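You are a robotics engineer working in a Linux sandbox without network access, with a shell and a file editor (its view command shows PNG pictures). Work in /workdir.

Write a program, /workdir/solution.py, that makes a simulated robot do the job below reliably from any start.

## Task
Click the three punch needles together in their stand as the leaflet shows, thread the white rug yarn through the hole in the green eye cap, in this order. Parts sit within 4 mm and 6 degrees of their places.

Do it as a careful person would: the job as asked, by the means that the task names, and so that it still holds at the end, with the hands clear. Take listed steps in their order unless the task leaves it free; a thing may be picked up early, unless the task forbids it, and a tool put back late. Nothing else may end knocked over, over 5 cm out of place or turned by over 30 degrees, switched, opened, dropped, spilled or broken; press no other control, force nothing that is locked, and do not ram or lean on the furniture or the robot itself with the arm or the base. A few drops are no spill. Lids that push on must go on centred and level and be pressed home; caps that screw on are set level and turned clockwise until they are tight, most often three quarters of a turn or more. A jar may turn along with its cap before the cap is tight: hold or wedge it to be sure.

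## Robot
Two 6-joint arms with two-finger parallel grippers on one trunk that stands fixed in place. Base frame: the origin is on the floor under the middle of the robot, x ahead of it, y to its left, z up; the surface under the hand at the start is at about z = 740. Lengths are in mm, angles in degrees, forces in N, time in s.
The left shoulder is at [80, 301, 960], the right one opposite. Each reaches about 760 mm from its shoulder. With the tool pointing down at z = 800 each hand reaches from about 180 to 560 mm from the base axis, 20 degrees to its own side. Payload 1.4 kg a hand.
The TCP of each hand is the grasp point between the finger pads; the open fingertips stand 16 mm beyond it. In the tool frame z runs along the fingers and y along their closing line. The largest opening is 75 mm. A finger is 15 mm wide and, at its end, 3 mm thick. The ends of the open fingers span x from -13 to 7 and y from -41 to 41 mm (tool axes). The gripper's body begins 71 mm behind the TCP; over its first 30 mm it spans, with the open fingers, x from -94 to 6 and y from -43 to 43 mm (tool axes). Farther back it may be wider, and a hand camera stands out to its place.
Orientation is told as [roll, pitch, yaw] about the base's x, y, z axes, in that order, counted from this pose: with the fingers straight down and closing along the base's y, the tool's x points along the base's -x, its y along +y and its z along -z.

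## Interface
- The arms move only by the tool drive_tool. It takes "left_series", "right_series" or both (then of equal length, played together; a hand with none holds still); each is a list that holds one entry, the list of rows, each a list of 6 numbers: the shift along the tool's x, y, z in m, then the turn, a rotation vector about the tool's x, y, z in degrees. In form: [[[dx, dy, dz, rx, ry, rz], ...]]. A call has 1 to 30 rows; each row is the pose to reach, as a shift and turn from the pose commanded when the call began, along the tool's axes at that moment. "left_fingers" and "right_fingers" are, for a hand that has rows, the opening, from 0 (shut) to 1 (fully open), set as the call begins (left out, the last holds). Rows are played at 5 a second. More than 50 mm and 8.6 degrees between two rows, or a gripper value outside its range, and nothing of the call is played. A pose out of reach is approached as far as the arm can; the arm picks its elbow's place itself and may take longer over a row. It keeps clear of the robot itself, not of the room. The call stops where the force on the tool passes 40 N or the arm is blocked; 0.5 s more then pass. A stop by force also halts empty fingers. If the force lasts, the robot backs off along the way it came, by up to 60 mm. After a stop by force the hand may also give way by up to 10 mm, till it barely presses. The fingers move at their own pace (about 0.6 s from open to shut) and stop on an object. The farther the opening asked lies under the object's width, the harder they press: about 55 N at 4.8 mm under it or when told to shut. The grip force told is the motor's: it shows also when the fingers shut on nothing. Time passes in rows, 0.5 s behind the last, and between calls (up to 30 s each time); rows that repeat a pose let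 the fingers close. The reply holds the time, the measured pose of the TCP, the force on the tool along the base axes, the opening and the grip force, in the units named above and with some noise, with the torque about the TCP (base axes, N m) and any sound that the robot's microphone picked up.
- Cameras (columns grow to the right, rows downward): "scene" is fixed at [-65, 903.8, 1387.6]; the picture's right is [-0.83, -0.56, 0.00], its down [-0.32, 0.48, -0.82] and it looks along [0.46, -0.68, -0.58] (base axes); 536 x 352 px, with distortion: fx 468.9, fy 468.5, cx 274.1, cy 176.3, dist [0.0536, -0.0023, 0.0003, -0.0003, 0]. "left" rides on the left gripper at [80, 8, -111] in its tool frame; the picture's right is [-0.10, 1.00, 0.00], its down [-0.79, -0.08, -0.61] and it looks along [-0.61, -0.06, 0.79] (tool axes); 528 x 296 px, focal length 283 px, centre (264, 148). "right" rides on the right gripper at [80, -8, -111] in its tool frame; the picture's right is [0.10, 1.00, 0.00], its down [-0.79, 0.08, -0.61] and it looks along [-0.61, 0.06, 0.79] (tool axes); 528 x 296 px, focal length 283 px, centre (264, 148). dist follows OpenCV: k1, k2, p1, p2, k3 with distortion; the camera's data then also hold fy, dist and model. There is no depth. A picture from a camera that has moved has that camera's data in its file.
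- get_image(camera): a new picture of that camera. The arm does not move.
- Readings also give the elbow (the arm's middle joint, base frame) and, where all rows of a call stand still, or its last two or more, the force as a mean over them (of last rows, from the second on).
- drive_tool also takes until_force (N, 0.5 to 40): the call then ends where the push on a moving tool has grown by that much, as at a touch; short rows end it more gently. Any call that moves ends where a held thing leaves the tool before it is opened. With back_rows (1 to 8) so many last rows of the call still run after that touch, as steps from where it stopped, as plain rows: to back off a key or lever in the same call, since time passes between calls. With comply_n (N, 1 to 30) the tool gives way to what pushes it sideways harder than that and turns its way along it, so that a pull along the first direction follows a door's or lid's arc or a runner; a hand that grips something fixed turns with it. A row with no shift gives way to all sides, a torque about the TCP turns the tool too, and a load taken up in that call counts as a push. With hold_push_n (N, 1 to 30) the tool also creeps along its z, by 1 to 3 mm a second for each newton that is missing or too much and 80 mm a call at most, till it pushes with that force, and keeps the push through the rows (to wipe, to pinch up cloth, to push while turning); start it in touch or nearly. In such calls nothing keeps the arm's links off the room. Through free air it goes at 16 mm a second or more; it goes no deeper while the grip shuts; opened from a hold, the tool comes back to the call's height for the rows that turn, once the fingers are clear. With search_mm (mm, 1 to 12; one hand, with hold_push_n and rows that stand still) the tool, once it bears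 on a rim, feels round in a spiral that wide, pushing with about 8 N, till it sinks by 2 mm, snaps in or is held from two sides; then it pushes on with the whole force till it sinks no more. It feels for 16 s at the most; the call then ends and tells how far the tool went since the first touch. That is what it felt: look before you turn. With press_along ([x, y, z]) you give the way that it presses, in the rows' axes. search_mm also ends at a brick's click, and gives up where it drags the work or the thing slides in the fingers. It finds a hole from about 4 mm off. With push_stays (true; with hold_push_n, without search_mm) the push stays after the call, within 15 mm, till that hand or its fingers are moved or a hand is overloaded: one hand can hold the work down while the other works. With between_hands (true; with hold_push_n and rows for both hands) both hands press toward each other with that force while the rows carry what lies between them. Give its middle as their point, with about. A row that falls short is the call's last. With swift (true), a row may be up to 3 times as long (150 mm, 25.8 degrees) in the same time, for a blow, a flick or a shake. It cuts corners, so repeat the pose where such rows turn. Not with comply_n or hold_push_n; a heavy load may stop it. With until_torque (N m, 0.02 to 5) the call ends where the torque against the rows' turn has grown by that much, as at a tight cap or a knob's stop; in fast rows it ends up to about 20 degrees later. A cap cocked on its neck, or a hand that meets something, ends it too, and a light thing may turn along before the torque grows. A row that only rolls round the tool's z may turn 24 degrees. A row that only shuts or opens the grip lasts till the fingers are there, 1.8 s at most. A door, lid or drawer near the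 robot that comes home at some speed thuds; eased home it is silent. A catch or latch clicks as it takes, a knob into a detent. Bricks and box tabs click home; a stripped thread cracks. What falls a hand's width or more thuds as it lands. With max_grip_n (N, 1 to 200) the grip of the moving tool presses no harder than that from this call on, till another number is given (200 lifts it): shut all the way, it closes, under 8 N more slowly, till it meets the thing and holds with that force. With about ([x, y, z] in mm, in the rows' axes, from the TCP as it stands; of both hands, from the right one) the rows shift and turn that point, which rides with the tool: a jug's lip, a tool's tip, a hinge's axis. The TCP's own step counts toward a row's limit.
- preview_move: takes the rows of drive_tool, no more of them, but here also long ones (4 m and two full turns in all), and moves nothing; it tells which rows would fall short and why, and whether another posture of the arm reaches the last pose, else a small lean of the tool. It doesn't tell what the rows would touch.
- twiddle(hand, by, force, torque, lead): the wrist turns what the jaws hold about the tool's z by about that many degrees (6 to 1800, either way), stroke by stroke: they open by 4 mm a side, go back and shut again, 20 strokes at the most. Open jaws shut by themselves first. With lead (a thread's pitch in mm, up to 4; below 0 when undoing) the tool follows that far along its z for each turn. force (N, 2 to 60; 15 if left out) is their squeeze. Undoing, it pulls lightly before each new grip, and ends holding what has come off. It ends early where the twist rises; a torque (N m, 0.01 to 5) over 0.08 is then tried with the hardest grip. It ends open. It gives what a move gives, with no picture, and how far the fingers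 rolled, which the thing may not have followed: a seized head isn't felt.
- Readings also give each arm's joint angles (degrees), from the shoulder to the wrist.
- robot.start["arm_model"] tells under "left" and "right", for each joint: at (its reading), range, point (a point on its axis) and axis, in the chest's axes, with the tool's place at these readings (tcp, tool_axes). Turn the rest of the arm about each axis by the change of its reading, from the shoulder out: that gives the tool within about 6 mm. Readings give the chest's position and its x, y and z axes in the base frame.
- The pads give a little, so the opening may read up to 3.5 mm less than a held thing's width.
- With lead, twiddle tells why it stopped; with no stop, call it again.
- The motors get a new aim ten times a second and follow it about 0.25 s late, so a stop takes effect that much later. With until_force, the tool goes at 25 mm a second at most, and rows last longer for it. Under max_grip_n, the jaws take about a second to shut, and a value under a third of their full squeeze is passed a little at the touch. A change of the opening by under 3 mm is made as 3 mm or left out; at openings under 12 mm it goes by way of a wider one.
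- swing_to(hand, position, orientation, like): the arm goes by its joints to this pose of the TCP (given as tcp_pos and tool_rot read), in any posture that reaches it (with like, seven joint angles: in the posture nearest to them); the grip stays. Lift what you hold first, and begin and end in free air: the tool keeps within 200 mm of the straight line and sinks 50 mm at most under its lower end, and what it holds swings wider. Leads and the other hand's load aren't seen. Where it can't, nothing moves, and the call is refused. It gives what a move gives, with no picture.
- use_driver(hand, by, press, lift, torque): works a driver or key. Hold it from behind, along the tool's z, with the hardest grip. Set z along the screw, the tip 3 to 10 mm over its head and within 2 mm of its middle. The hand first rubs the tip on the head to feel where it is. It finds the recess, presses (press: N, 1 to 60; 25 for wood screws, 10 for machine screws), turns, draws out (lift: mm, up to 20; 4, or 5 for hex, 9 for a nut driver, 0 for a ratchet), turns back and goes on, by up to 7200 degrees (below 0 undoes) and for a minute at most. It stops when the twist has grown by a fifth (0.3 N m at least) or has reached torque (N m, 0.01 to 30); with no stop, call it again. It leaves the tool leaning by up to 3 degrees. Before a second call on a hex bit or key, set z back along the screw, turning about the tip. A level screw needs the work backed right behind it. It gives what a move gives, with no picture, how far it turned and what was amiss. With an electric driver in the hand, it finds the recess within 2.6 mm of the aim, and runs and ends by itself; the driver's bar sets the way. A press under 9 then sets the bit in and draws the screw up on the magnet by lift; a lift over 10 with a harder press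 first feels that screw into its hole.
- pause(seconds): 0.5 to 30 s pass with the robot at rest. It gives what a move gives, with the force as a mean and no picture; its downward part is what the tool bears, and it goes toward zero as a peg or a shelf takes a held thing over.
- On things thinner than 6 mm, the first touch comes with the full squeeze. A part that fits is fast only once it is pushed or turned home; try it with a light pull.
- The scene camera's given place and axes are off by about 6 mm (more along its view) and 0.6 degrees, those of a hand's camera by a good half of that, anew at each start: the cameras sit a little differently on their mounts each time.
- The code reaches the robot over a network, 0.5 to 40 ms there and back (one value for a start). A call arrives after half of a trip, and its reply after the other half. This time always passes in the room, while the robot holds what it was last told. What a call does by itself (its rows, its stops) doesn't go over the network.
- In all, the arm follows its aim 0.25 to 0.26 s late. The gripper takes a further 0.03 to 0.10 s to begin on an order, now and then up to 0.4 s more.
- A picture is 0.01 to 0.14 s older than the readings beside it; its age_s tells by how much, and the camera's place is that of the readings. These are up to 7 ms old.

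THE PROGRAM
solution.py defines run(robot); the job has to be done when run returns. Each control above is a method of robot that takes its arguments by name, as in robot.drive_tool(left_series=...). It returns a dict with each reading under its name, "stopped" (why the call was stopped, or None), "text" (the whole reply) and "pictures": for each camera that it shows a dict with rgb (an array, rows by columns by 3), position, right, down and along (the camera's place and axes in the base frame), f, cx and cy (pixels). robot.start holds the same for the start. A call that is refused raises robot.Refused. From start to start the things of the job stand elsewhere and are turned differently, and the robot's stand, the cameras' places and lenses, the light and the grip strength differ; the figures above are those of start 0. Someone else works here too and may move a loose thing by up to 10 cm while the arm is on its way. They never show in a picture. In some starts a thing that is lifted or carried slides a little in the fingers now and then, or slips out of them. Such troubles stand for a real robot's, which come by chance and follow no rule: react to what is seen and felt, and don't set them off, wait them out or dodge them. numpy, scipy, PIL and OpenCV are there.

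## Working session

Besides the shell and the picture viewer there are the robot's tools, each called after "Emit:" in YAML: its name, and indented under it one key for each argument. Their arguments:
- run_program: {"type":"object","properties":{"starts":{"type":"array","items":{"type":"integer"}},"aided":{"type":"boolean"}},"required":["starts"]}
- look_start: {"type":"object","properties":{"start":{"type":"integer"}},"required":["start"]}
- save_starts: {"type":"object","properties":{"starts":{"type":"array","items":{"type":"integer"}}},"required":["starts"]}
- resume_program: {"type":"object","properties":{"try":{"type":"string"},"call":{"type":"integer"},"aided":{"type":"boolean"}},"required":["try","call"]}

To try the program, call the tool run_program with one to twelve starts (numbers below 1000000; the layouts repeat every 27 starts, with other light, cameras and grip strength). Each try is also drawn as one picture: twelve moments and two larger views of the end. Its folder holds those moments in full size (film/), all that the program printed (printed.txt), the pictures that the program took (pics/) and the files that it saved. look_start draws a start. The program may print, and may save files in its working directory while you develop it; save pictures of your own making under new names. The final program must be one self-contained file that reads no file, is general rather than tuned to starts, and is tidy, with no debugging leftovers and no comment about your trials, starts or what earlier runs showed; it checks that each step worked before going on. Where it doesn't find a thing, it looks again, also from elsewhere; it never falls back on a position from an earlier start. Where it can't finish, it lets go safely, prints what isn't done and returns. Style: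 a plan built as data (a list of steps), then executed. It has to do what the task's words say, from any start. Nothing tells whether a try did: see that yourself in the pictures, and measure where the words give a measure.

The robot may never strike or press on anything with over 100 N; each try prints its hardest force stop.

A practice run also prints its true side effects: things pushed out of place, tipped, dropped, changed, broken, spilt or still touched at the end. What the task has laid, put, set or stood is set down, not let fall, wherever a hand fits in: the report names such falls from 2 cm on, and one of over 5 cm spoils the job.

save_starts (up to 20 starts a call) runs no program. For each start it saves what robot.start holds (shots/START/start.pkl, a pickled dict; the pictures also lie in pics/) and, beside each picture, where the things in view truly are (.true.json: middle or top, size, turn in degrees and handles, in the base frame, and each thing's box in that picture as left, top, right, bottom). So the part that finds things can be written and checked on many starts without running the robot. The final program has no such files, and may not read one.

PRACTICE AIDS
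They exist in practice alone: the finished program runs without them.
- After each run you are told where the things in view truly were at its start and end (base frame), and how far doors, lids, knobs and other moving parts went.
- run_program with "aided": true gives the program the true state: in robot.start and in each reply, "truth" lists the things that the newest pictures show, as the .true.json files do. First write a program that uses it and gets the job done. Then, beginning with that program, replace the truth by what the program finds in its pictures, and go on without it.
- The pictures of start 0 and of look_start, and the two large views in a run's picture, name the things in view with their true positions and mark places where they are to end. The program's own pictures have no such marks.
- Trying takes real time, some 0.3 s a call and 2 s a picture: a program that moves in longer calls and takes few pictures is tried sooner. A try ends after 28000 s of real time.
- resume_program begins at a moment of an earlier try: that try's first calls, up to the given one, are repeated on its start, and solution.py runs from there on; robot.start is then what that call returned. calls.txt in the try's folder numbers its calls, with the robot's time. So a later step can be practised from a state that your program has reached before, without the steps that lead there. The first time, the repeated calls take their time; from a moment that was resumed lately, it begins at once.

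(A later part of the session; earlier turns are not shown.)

```bash
cd /workdir; cat src/p9_grasps.py
```

```text
# ---------------------------------------------------------------- choosing how to take a part

FINGER_TIP = np.array([[5.6, 0, 15], [-8.1, 0, 15]])
HOVER = 50.0
ROLLS = np.arange(0.0, 360, 10)


@dataclass
class Grip:
    """How a kind of part is held."""
    width: float
    opening: float
    pad: tuple  # where its axis crosses the finger pads, in the tool frame
    middle: float  # the place on its axis that is held
    floor: float  # the fingertips stay above this place on its axis
    depth: float  # and reach at most so far past the axis when it lies on the table
    pitches: tuple  # angles between the fingers and its downward axis
    ahead: float = 0.0  # leaning fingers reach so much farther past its axis
    skew: float = 0.0  # degrees by which the fingers stand askew to it as it lies
    liking: float = 1.0


def both_ways(*angles):
    return tuple(sorted({*angles, *(-angle for angle in angles)}))


PAD = (-1.3, 0, 10)
GRIPS = {"point": Grip(15.5, 34, (-1.3, 0, 10.5), 0, -5, 6.1, both_ways(0, 15, 30, 45, 50, 55, 60, 65, 75, 90)),
         "handle": Grip(19.6, 44, (-1.5, 0, 8), 1.5, -30, 9, both_ways(0, 30, 52, 60, 70, 80, 90)),
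         "cap": Grip(24, 44, PAD, 0, -4.4, 20, both_ways(0, 10, 20, 30, 40, 50), ahead=3)}
PRESS_GRIPS = {"handle": Grip(23, 44, (-1.3, 0, 9), 35, 15, 20, both_ways(0, 10, 20, 30)),
               "cap": Grip(24, 44, PAD, 0, -4.4, 20, both_ways(0, 10, 20, 30))}
SPARE_GRIPS = {  # these serve only to move a lying part to a better place
    kind: [Grip(width, width + 8 + abs(skew) / 3, PAD, middle, -99, depth, both_ways(46, 55, 65, 77, 90), skew=skew,
                liking=liking * min(1, depth / 6) / (1 + abs(skew) / 50))
           for (width, middle, liking), depth, skew in itertools.product(places, depths, both_ways(0, 20, 35))]
    for kind, places, depths in (("point", [(15.5, 0, 0.5), (3, -22, 0.3)], (6, 4)),
                                 ("handle", [(19.6, 1.5, 0.5), (17, -17, 0.4), (17, 20, 0.4)], (8, 5)), ("cap", [], ()))}
SEATED = {"point": 7, "handle": 52, "cap": 44.5}  # height of a part's origin over that of what it sits on


def hold_for(grip, pitch):
    """A part's pose in the tool frame when it is held at a pitch."""
    R = about(1, 180 + pitch)
    corners, past = FINGER_TIP - grip.pad, R[:, 0] * np.sign(R[2, 0])
    along = max(grip.middle, grip.floor - (corners @ R[:, 2]).min())
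    back = max(0, (corners @ past).max() - grip.depth) * (abs(pitch) >= 45) - grip.ahead * min(1, abs(pitch) / 30)
    return pose(R, grip.pad - along * R[:, 2] + back * past)


def as_gripped(place, grip, roll):
    """The place that a part takes up in fingers that stand at a roll round it."""
    pivot = at(*carry(place, grip.middle * UP))
    return rolled(rolled(pivot, grip.skew) @ inverse(pivot) @ place, roll)


def support_of(name):
    part = PARTS[name]
    return {"point": "stand", "handle": f"{part.colour} point", "cap": f"{part.colour} handle"}[part.kind]


def seat_on_support(name):
    part = PARTS[name]
    return at(*(HOLES[part.colour] if part.kind == "point" else (0, 0)), SEATED[part.kind])


def seat_of(cell, name):
    """Where a part belongs, going by what is in place already."""
    support = support_of(name)
    placed = support == "stand" or support in cell.known() and cell.parent(support) == support_of(support)
    return (cell.place(support) if placed else seat_of(cell, support)) @ seat_on_support(name)


def ease(cell, hand, stations, opening, loose, firm=()):
    """From 0 (impossible) to 1, how easily a tool passes through each series of poses (station, series, 4, 4).

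    It may come close to the firm shapes, whose places are well known, and keeps farther off the loose ones.
    """
    if not stations.size:
        return np.zeros(0)
    q = cell.arms[hand].joints_for(stations)
    score = np.clip(joint_room(q).min(0) / 16 - 0.1, 0, 1) * (np.abs(np.diff(q, axis=0)).max((0, 2)) < 30)
    for bump in cell.arms[hand].bumps:
        offsets = offset_of(bump, stations)
        score /= 1 + 9 * ((norm(offsets[..., :3]) < 35) & (norm(offsets[..., 3:]) < 22)).any(0)
    balls = gripper_balls(hand, opening)
    wanted = np.concatenate([np.clip(2.4 - 0.08 * balls[:, 2], 1.2, 10), np.full(12, 20)])
    for postures in q:
        if (live := score > 0).any():
            rooms = cell.rooms(hand, postures[live], firm, balls, 21) / wanted
            score[live] = np.minimum(score[live], 1.4 * rooms.min(-1) - 0.4)
        if (live := score > 0).any():
            rooms = clearance(*cell.arm_balls(hand, postures[live], balls), loose, 26) / (wanted + 5)
            score[live] = np.minimum(score[live], rooms.min(-1) + 0.1)
    return np.maximum(score, 0)


def from_above(tools):
    return shifted(tools, np.array([0, HOVER / 2, HOVER])[:, None, None] * UP)


@dataclass
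class Grasp:
    hand: str
    grip: Grip
    pitch: float
    roll: float  # of the hand round the part's axis
    score: float


def seat_options(cell, hand, name, hold):
    """The ease of seating a held part at each roll."""
    tools = rolled(seat_of(cell, name), ROLLS) @ inverse(hold)
    return ease(cell, hand, from_above(tools), GRIPS[PARTS[name].kind].opening,
                cell.shapes([name, "stand"]), [cell.shape("stand")])


def pick_options(cell, hand, name, places, hold, opening):
    """The ease of taking a part from each of some places, or of laying it there."""
    tools = places @ inverse(hold)
    scores = np.clip(1 - 2 * np.abs(tools[:, 2, 1]), 0, 1)
    scores[scores > 0] *= ease(cell, hand, from_above(tools[scores > 0]), opening, cell.shapes([name]))
    return scores


def seat_table(cell, name):
    """For each hand and pitch, the ease of seating a part that was taken at each roll."""
    grip, table = GRIPS[PARTS[name].kind], {}
    for hand, pitch in itertools.product(HANDS, grip.pitches):
        scores = seat_options(cell, hand, name, hold_for(grip, pitch))
        scores = np.minimum(scores, ndimage.uniform_filter1d(scores, 3, mode="wrap"))
        table[hand, pitch] = np.maximum(scores, np.roll(scores, len(ROLLS) // 2) if PARTS[name].kind == "cap" else scores.max())
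    return table


def pick_grasps(cell, name):
    """The grasps by which a part can be taken from where it is, the easiest first."""
    kind, place, grasps = PARTS[name].kind, cell.place(name), []
    usual = [GRIPS[kind], replace(GRIPS[kind], opening=GRIPS[kind].width + 7, liking=0.4)]
    for grips in (usual, SPARE_GRIPS[kind]):
        for hand, grip in itertools.product(HANDS, grips):
            for pitch in grip.pitches:
                scores = pick_options(cell, hand, name, as_gripped(place, grip, ROLLS), hold_for(grip, pitch), grip.opening)
                scores *= grip.liking * (1 - abs(pitch) / 150 * (kind == "cap"))
                grasps += [Grasp(hand, grip, pitch, roll, score) for roll, score in zip(ROLLS, scores) if score > 0]
        if any(grasp.score > 0.3 for grasp in grasps) or abs(place[2, 2]) > 0.5:
            break
    return sorted(grasps, key=lambda grasp: -grasp.score)


def both(first, second):
    """The ease of doing two things."""
    return np.minimum(first, second) + 0.2 * first * second


def best_direct(name, grasps, table):
    """The grasp that serves best both to pick a part up and to seat it."""
    def seating(grasp):
        fit = grasp.grip not in SPARE_GRIPS[PARTS[name].kind]
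        return table[grasp.hand, grasp.pitch][round(grasp.roll / 10)] if fit else 0

    return max((replace(grasp, score=both(grasp.score, seating(grasp))) for grasp in grasps), key=lambda grasp: grasp.score)


def free_spots(cell, count, room, skip=()):
    """Random spots on the table, among the things of the job, with so much room round them."""
    low, high = cell.span
    spots = np.column_stack([cell.rng.uniform(low[:2], high[:2], (count, 2)), np.full(count, TABLE + 8)])
    return spots[clearance(spots, 0, cell.shapes(skip), room + 1) > room]


def relay_places(cell, name, table):
    """Free places on the table from which a part could be taken and seated, and how easily."""
    part, grip, places, scores = PARTS[name], GRIPS[PARTS[name].kind], [], []
    for hand in HANDS:
        pitches = [pitch for pitch in grip.pitches if (abs(pitch) >= 45) != (part.kind == "cap")]
        for pitch in sorted(pitches, key=lambda pitch: -table[hand, pitch].max())[:4]:
            spots = free_spots(cell, 900, 20 - part.stages[0, 0], [name])
            if cell.yarn is not None:
                spots = spots[norm(spots[:, None] - cell.yarn[::3]).min(-1) > 55]
            rolls = cell.rng.choice(ROLLS if part.kind == "cap" else [90, 270], len(spots))
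            places.append(lying(part, spots, cell.rng.uniform(0, 360, len(spots))))
            scores.append(both(pick_options(cell, hand, name, rolled(places[-1], rolls), hold_for(grip, pitch), grip.opening),
                               table[hand, pitch][np.round(rolls / 10).astype(int)]))
    return np.concatenate(places), np.concatenate(scores)


def plan_laying(cell, hand, name, hold, roll, places, scores):
    """The score and the pose of the best of some rated places for laying a part down that is held so."""
    best = np.argsort(-scores)[:400]
    rolls = np.array([roll, roll + 180] if PARTS[name].kind == "cap" else [90, 270])
    places = rolled(places[best, None], rolls).reshape(-1, 4, 4)
    scores = both(np.repeat(scores[best], 2) + 0.02, pick_options(cell, hand, name, places, hold, GRIPS[PARTS[name].kind].opening))
    scores /= 1 + norm(pos(places) - pos(cell.place(name))) / 2500
    return scores.max(), places[scores.argmax()]


def plan_relay(cell, name, grasps, rated):
    """The best grasp for moving a part to one of some rated places, and that place."""
    offers, tried = [], set()
    for grasp in grasps:
        if (sort := (grasp.hand, grasp.pitch // 25, grasp.roll // 90)) not in tried and len(tried) < 10:
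            tried.add(sort)
            score, place = plan_laying(cell, grasp.hand, name, hold_for(grasp.grip, grasp.pitch), grasp.roll, *rated)
            offers.append((replace(grasp, score=both(grasp.score, score)), place))
    return max(offers, key=lambda offer: offer[0].score)


def plan_press(cell, name):
    """The grasp from above in which pressing down bends an arm least."""
    grip, place, grasps = PRESS_GRIPS[PARTS[name].kind], cell.place(name), []
    for hand, pitch in itertools.product(HANDS, grip.pitches):
        tools = rolled(place, ROLLS) @ inverse(hold_for(grip, pitch))
        scores = ease(cell, hand, from_above(tools), grip.opening, cell.shapes([name, "stand"]), [cell.shape("stand")])
        for roll, score, tool in zip(ROLLS[scores > 0], scores[scores > 0], tools[scores > 0]):
            bend = np.abs(jacobian(hand, cell.arms[hand].joints_for(tool))[2] / STIFFNESS)
            grasps.append(Grasp(hand, grip, pitch, roll, score / (1 + 5 * norm(bend)) / (1 + abs(pitch) / 60)))
    if not grasps:
        raise Trouble(f"no hand can get over the {name}")
    return max(grasps, key=lambda grasp: grasp.score * cell.rng.uniform(0.9, 1))
```

```bash
cd /workdir; cat src/p7_cell.py; cat src/p2_room.py
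```

```text
# ---------------------------------------------------------------- the work place: arms, cameras and what is known

PARK = np.array([-55.0, -10, 110, 70, 90, 0])
UNSURVEYED = [Box(at(700, 200, TABLE), np.array([1100, 1600, 170])),
              Box(pose(about(1, -54), [740, 200, 873]), np.array([440, 800, 60])),
              Box(at(900, 200, 880), np.array([300, 800, 280]))]


class Cell:
    def __init__(self, robot):
        self.robot = robot
        first = {name: Picture(data, name) for name, data in robot.start["pictures"].items()}
        self.belief = Belief(first["scene"].told, {})
        self.arms = {hand: Arm(robot, hand, self.belief) for hand in HANDS}
        self.told_mounts = {hand: inverse(self.arms[hand].told) @ first[hand].told for hand in HANDS}
        self.belief.mounts.update(self.told_mounts)
        self.furniture = {"unsurveyed": UNSURVEYED}
        self.last_seen, self.span, self.stand_misses = {}, None, 0
        self.yarn, self.yarn_hand, self.yarn_way, self.far_end = None, None, None, None
        self.rng = np.random.default_rng(0)

    @property
    def postures(self):
        return {hand: arm.q for hand, arm in self.arms.items()}

    def known(self):
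        return [name for name in THINGS if name in self.belief.frames]

    def place(self, name):
        return self.belief.place(name, self.postures)

    def parent(self, name):
        return self.belief.frames[name][0]

    def held_by(self, hand):
        return [name for name in self.known() if self.parent(name) == hand]

    def borne_by(self, name):
        return [other for other in self.known() if self.parent(other) == name]

    def forget(self, name):
        """Give up a part's place, and the places of those on it."""
        for other in self.borne_by(name):
            self.forget(other)
        self.last_seen[name] = pos(self.place(name))
        del self.belief.frames[name]

    def thing(self, name):
        """A thing with those of its features that the parts put together leave in sight."""
        thing = THINGS[name]
        if name == "stand":
            filled = [PARTS[point].colour for point in self.borne_by(name)]
            return replace(thing, drums=[drum for drum in thing.drums if not drum.bare or drum.colour not in filled])
        if thing.kind == "point" and self.place(name)[2, 2] > 0.9:
            stub = [Drum(thing.colour, 7, 17, 3, slants=(0, 36), bare=True)]
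            drums = [replace(drum, slants=(40, 180)) for drum in thing.drums] + [Drum(thing.colour, 7, 7, 7.4, "disc", slants=(0, 40))]
            return replace(thing, drums=[] if self.borne_by(name) else stub if self.parent(name) == "stand" else drums)
        return thing

    def shape(self, name):
        return THINGS[name].shape(self.place(name))

    def shapes(self, skip=()):
        """The things and the furniture, as obstacles."""
        things = [self.shape(name) for name in self.known() if name not in skip]
        return things + [shape for name, shapes in self.furniture.items() if name not in skip for shape in shapes]

    @contextmanager
    def supposing(self, shapes):
        """Count some more shapes as obstacles for a while."""
        self.furniture["supposed"] = shapes
        try:
            yield
        finally:
            del self.furniture["supposed"]

    def screens(self):
        """The furniture that can hide a part from a camera."""
        return self.furniture.get("point block", []) + self.furniture.get("leaflet", [])[:1]

    def arm_shapes(self, hand):
        arm = self.arms[hand]
        return arm_shapes(hand, arm.q, arm.tool, arm.gap)

    def obstacles(self, hand):
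        return self.shapes(self.held_by(hand)) + self.arm_shapes(OTHER[hand])

    def hand_balls(self, hand):
        """The gripper and what it holds."""
        balls = [gripper_balls(hand, self.arms[hand].gap)]
        balls += [part_balls(THINGS[name], self.belief.relative(name)) for name in self.held_by(hand)]
        return np.vstack(balls)

    def arm_balls(self, hand, q, balls):
        """Centres and radii of the balls of a hand and its arm."""
        links, radii = link_balls(hand, q)
        return np.concatenate([carry(self.belief.tool(hand, q), balls[:, :3]), links], -2), np.append(balls[:, 3], radii)

    def rooms(self, hand, q, obstacles, balls, reach):
        """How far each ball of the hand and the arm stays from the table, the trunk and the obstacles."""
        points, radii = self.arm_balls(hand, q, balls)
        rooms = np.minimum(clearance(points, radii, obstacles, reach), points[..., 2] - radii - TABLE)
        rooms[..., -1] = np.minimum(rooms[..., -1], 2 * body_room(hand, q, balls))
        return rooms

    def room(self, hand, q, obstacles, balls=None, reach=40.0):
        return self.rooms(hand, q, obstacles, self.hand_balls(hand) if balls is None else balls, reach).min(-1)

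    def route(self, hand, goal, margin=22.0):
        """Postures that lead an arm to goal by straight joint moves, or None."""
        arm, obstacles, balls = self.arms[hand], self.obstacles(hand), self.hand_balls(hand)
        ends = np.array([arm.q, goal])
        tight = self.room(hand, ends, obstacles, balls)

        def free(a, b):
            way = np.linspace(a, b, 4 + int(np.abs(a - b) @ [0.5, 0.5, 0.4, 0.25, 0.2, 0.1]))
            gone = np.abs(way[:, None] - ends) @ [1, 1, 0.8, 0.5, 0.4, 0.2]
            needed = np.minimum(margin, (np.minimum(0.8 * tight, tight) - 0.5 + 0.7 * gone).min(-1))
            return np.all(self.room(hand, way, obstacles, balls, margin + 1) >= needed)

        if free(*ends):
            return [goal]
        tools = self.belief.tool(hand, ends)
        lifts = self.rng.uniform([-120, -60, 30], [30, 60, 220], (30, 1, 3))
        mixed = ends[0] + self.rng.uniform(-0.1, 1.1, (120, 6)) * (ends[1] - ends[0])
        extra = np.vstack([arm.joints_for(shifted(tools, lifts)).reshape(-1, 6),
                           mixed + self.rng.normal([0, -20, 0, 5, 0, 0], [8, 18, 20, 20, 12, 10], (120, 6))])
        extra = extra[joint_room(extra) > 2]
        nodes = np.vstack([ends, extra[self.room(hand, extra, obstacles, balls, margin + 6) > margin + 5]])
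        costs, checked = norm((nodes[:, None] - nodes) * [1, 1, 1, 0.7, 0.6, 0.4]) + 8, set()
        for _ in range(150):
            previous = dijkstra(costs, indices=0, return_predecessors=True)[1]
            if previous[1] < 0:
                break
            chain = [1]
            while chain[0] != 0:
                chain.insert(0, previous[chain[0]])
            for a, b in zip(chain, chain[1:]):
                if (a, b) not in checked and not free(nodes[a], nodes[b]):
                    costs[a, b] = costs[b, a] = 0
                    break
                checked.add((a, b))
            else:
                return list(nodes[chain[1:]])
        return None

    def go(self, hand, goal, pace=32.0):
        """Take an arm to a posture round everything that is known."""
        if joint_room(goal) < -1.5:
            raise Trouble(f"the {hand} arm cannot reach there")
        if np.abs(goal - self.arms[hand].q).max() < 0.5:
            return
        stations = self.route(hand, goal) or self.route(hand, goal, 10.0)
        if stations is None:
            raise Trouble(f"no free way for the {hand} arm")
        self.arms[hand].swing(stations, pace)

    def park(self, hand):
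        if np.abs(self.arms[hand].q - PARK).max() > 3:
            self.go(hand, PARK)

    def snap(self, camera):
        picture = Picture(self.robot.get_image(camera=camera)["pictures"][camera], camera)
        if camera in HANDS:
            self.arms[camera].sharpen(picture.told @ inverse(self.told_mounts[camera]))
            picture.gap = self.arms[camera].gap
        picture.postures = self.postures
        self.situate(picture)
        return picture

    def situate(self, picture):
        picture.place = self.belief.camera(picture)
        if picture.camera in HANDS:
            picture.screens = gripper_screens(self.belief.mounts[picture.camera], picture.gap)

    def viewpoints(self, hand, targets, distances, slants, count, obstacles, margin=25.0):
        """Random free postures in which a hand's camera has a target in the clear upper middle of its view."""
        draw = self.rng.uniform
        slant = np.radians(draw(*slants, count))[:, None]
        ways = heading(draw(0, 360, count)) * np.sin(slant) - UP * np.cos(slant)
        aims = np.atleast_2d(targets)[self.rng.integers(len(np.atleast_2d(targets)), size=count)]
        cameras = pose(frame_along(ways) @ about(2, draw(0, 360, count)) @ about(0, -11),
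                       aims - ways * np.exp(draw(*np.log(distances), count))[:, None])
        tools = cameras @ inverse(self.belief.mounts[hand])
        q = self.arms[hand].joints_for(tools[joint_room(solve_joints(hand, tools)) > 0][:4000])
        q = q[joint_room(q) > 6]
        q = q[self.room(hand, q, obstacles, reach=margin + 1) > margin]
        return q, self.belief.tool(hand, q) @ self.belief.mounts[hand]

    def check_stand(self, misses=2):
        if self.stand_misses >= misses:
            raise Trouble("the stand is not where it was", "stand")

    def best_view(self, target, slants, hands, rate, keep_off=()):
        """The hand and posture that best show a spot from close by along a free line of sight, or None."""
        offers = []
        for hand in hands:
            obstacles = self.shapes() if len(hands) > 1 else self.obstacles(hand)
            q, cameras = self.viewpoints(hand, target, (115, 430), slants, 30000, obstacles, 20.0)
            apart = clearance(*self.arm_balls(hand, q, self.hand_balls(hand)), keep_off, 43).min(-1) > 42
            q, cameras = q[apart], cameras[apart]
            sights, distances = unit(target - pos(cameras)), norm(target - pos(cameras))
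            lines = target - sights[:, None] * np.geomspace(35, 170, 12)[:, None]
            scores = np.clip(clearance(lines, 0, obstacles, 15).min(-1) / 12, 0.01, 1) * rate(sights) / distances
            scores *= np.minimum(joint_room(q) / 14, 1) / (1 + norm(q - self.arms[hand].q) / 500)
            offers += [(scores[k], hand, q[k]) for k in np.argsort(-scores)[:1]]
        return max(offers, key=lambda offer: offer[0])[1:] if offers else None

    def view(self, target, slants, hands=HANDS, rate=lambda sights: 1):
        """Look at a spot; rate weighs the lines of sight. With both hands to choose from, the other one is parked."""
        best = self.best_view(target, slants, hands, rate) or self.best_view(target, (0, 80), hands, rate)
        if best is None:
            raise Trouble("no camera can be brought near")
        hand, q = best
        if len(hands) > 1:
            self.park(OTHER[hand])
        self.go(hand, q)
        return self.look(hand)

    def sight(self, picture, name, doubt, shapes, tipped=0):
        """Look for a thing's outline in a picture near where it is believed to be."""
        thing, guess = self.thing(name), self.belief.place(name, picture.postures) @ nudge([0, 0, 0, 0, tipped, 0])
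        blur = 2.5 * math.sqrt(np.trace(doubt[:3, :3]) / 2) * picture.f[0] / norm(picture.local(pos(guess)))
        if blur > 6:
            guess = rough_fit(picture, guess, thing.drums, min(1.2 * blur, 24))
        width = np.clip(2 + blur, 3, 6)
        floor = np.diag(np.square([0.7, 0.7, 0.7, 0.7, 0.7, 0.7]))
        place, (edges,) = fit_outline(lambda place, span: [thing.trace(picture, place, span, shapes)], guess,
                                      np.linalg.inv(3 * doubt + floor), (width, max(width / 2, 2.5), 2))
        return Sighting(edges, place)

    def sightings(self, picture, names=None):
        """What a picture confirms of the known things, and which it should show but does not."""
        known = self.known()
        places = {name: self.belief.place(name, picture.postures) for name in known}
        names = [name for name in names or known if self.thing(name).drums
                 and picture.shows(carry(places[name], THINGS[name].middles()), -15).any()
                 and norm(picture.local(pos(places[name]))) < 650]
        found, missed, other_hand = {}, [], OTHER[picture.camera]
        fixed = self.screens() + arm_shapes(
            other_hand, picture.postures[other_hand], self.belief.place(other_hand, picture.postures), self.arms[other_hand].gap)
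        for name, doubt in self.belief.doubts(picture, names).items():
            shapes = [THINGS[other].shape(places[other]) for other in known if other != name]
            tips = (0, -14, 14) if self.parent(name) in HANDS and doubt[4, 4] > 36 else (0,)
            sighting = max((self.sight(picture, name, doubt, shapes + fixed, tipped) for tipped in tips),
                           key=lambda seen: seen.hits)
            r = sighting.residuals(inverse(picture.place) @ places[name])
            surprise = r @ np.linalg.solve(sighting.root @ doubt @ sighting.root.T + np.eye(6), r)
            if sighting.hits >= max(10, 0.45 * sighting.looked) and surprise < 40:
                found[name] = sighting
            elif sighting.looked >= 20:
                missed.append(name)
        return found, missed

    def look(self, hand, new_hold=False):
        """Take a picture and learn from it; it keeps the names of what it found and missed.

        What the hand itself holds always looks the same to it, so that counts only once for each hold.
        """
        picture = self.snap(hand)
        picture.found, picture.missed = self.sightings(picture)
        if news := {name: seen for name, seen in picture.found.items() if new_hold or self.parent(name) != hand}:
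            self.belief.absorb([(picture, news)], rounds=3)
        if any(self.parent(name) not in (None, *HANDS) or name == "stand" for name in picture.found):
            self.stand_misses = 0
        elif "stand" in picture.missed:
            self.stand_misses += 1
        return picture
# ---------------------------------------------------------------- clearance

@dataclass
class Box:
    place: np.ndarray
    size: np.ndarray

    def distance(self, points):
        d = np.abs((points - pos(self.place)) @ rot(self.place)) - np.asarray(self.size) / 2
        return norm(np.maximum(d, 0)) + np.minimum(d.max(-1), 0)

    def bounds(self):
        return pos(self.place), norm(np.asarray(self.size)) / 2


@dataclass
class Rod:
    start: np.ndarray
    end: np.ndarray
    radius: float

    def distance(self, points):
        along = self.end - self.start
        t = np.clip((points - self.start) @ along / max(along @ along, 1e-9), 0, 1)
        return norm(points - self.start - t[..., None] * along) - self.radius

    def bounds(self):
        return (self.start + self.end) / 2, norm(self.end - self.start) / 2 + self.radius


@dataclass
class Lathe:
    """A stack of cylinders (low, high, radius) about the z of its place."""
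    place: np.ndarray
    stages: np.ndarray

    def distance(self, points):
        local = (points - pos(self.place)) @ rot(self.place)
        low, high, radius = self.stages.T
        out = np.hypot(local[..., :1], local[..., 1:2]) - radius
        along = np.maximum(low - local[..., 2:], local[..., 2:] - high)
        return (np.hypot(np.maximum(out, 0), np.maximum(along, 0)) + np.minimum(np.maximum(out, along), 0)).min(-1)

    def bounds(self):
        return pos(self.place), math.hypot(np.abs(self.stages[:, :2]).max(), self.stages[:, 2].max())


FINGER_SECTIONS = (  # z, least and greatest x, thickness
    (15.2, -8.3, 5.8, 2.6), (9, -12.5, 6.3, 3.4), (1, -18, 6.8, 4.4), (-7, -23, 7.3, 5.4), (-15, -28, 7.6, 6.5),
    (-26, -36, 7.6, 11.3), (-40, -46, 7.6, 17.3), (-52, -66, 7.6, 22), (-62, -94, 7.6, 23))


def gripper_balls(hand, gap):
    """Balls (x, y, z, radius) that outline the gripper in its tool frame."""
    balls = []
    for z, back, front, thick in FINGER_SECTIONS:
        for x in np.linspace(back, front, 2 + int((front - back) / (10 if z > -20 else 20))):
            balls += [(x, s * (gap / 2 + y), z, 0) for s in (-1, 1) for y in (0, thick)]
    for x, y in itertools.product((-82, -57, -31, -6), (-31, -10, 10, 31)):
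        balls += [(x, y, -74, 13), (x, y, -88, 13)]
    balls += [(-44, 0, z, 31) for z in (-115, -145, -175)]
    balls += [(x, 8 * SIDE[hand], -115, 7) for x in (0, 20, 40, 60)]
    balls += [(88, 8 * SIDE[hand], -121, 22)]
    return np.array(balls, float)


def link_balls(hand, q):
    """Centres and radii of balls that outline the arm's links, from the wrist to the shoulder."""
    shoulder, elbow, pitch, wrist, link, _ = arm_chain(hand, q)
    centres = [wrist + spin(link, [x, 0, 0]) for x in (45.0, 75.0)] + [wrist, (wrist + pitch) / 2, pitch]
    centres += [pitch + f * (elbow - pitch) for f in (0.2, 0.4, 0.6, 0.8, 1)]
    centres += [shoulder + f * (elbow - shoulder) for f in (0.75, 0.5)]
    return np.stack(centres, -2), np.array([42.0, 42, 38, 38, 46, 42, 42, 44, 50, 60, 45, 45])


def arm_shapes(hand, q, tool, gap):
    """An arm as an obstacle to the other one."""
    shoulder, elbow, pitch, wrist, link, _ = arm_chain(hand, q)
    camera = carry(tool, [88, 8 * SIDE[hand], -121])
    return [Rod(shoulder, elbow, 55), Rod(elbow, pitch, 56), Rod(pitch, wrist, 46),
            Rod(wrist, wrist + spin(link, [70.0, 0, 0]), 46), Rod(wrist, carry(tool, [-44, 0, -120]), 33),
            Rod(carry(tool, [-20, 0, -115]), camera, 8), Rod(camera, camera, 22)] + finger_boxes(tool, gap)


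def finger_boxes(tool, gap):
    boxes = [Box(tool @ at(-44, 0, -80), np.array([100, max(86, gap + 46), 38]))]
    for (z0, *_), (z1, back, front, thick) in zip(FINGER_SECTIONS, FINGER_SECTIONS[1:]):
        size = np.array([front - back, gap + 2 * thick, z0 - z1])
        boxes.append(Box(tool @ at((back + front) / 2, 0, (z0 + z1) / 2), size))
    return boxes


TRUNK = [Box(at(z=817), np.array([320.0, 870, 66])), *(Rod(arm_base(hand) - 120 * UP, arm_base(hand), 50) for hand in HANDS)]


def clearance(points, radii, obstacles, reach=60.0):
    """Distance of each ball to the obstacles, up to reach."""
    flat = points.reshape(-1, 3)
    room, sizes = np.full(len(flat), float(reach)), np.resize(radii, len(flat))
    squares = np.sum(flat**2, -1)
    for shape in obstacles:
        centre, size = shape.bounds()
        near = squares - 2 * flat @ centre + centre @ centre < (size + reach + sizes) ** 2
        if near.any():
            room[near] = np.minimum(room[near], shape.distance(flat[near]) - sizes[near])
    return room.reshape(points.shape[:-1])


def body_room(hand, q, balls):
    """How far an arm with these balls at its hand stays from the robot's trunk and its own upper arm."""
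    shoulder, elbow, *_, tool = arm_chain(hand, q)
    links, radii = link_balls(hand, q)
    balls = balls[(balls[:, 3] > 0) | (np.arange(len(balls)) % 5 == 0)]
    points, radii = np.concatenate([carry(tool, balls[:, :3]), links[..., :-2, :]], -2), np.append(balls[:, 3], radii[:-2])
    way, along = (points - shoulder[..., None, :])[..., :-6, :], unit(elbow - shoulder)[..., None, :]
    beside = norm(way - np.clip(np.sum(way * along, -1, keepdims=True), 0, UPPER_ARM) * along) - radii[:-6] - 55
    return np.minimum(clearance(points, radii, TRUNK, 30).min(-1), beside.min(-1))
```

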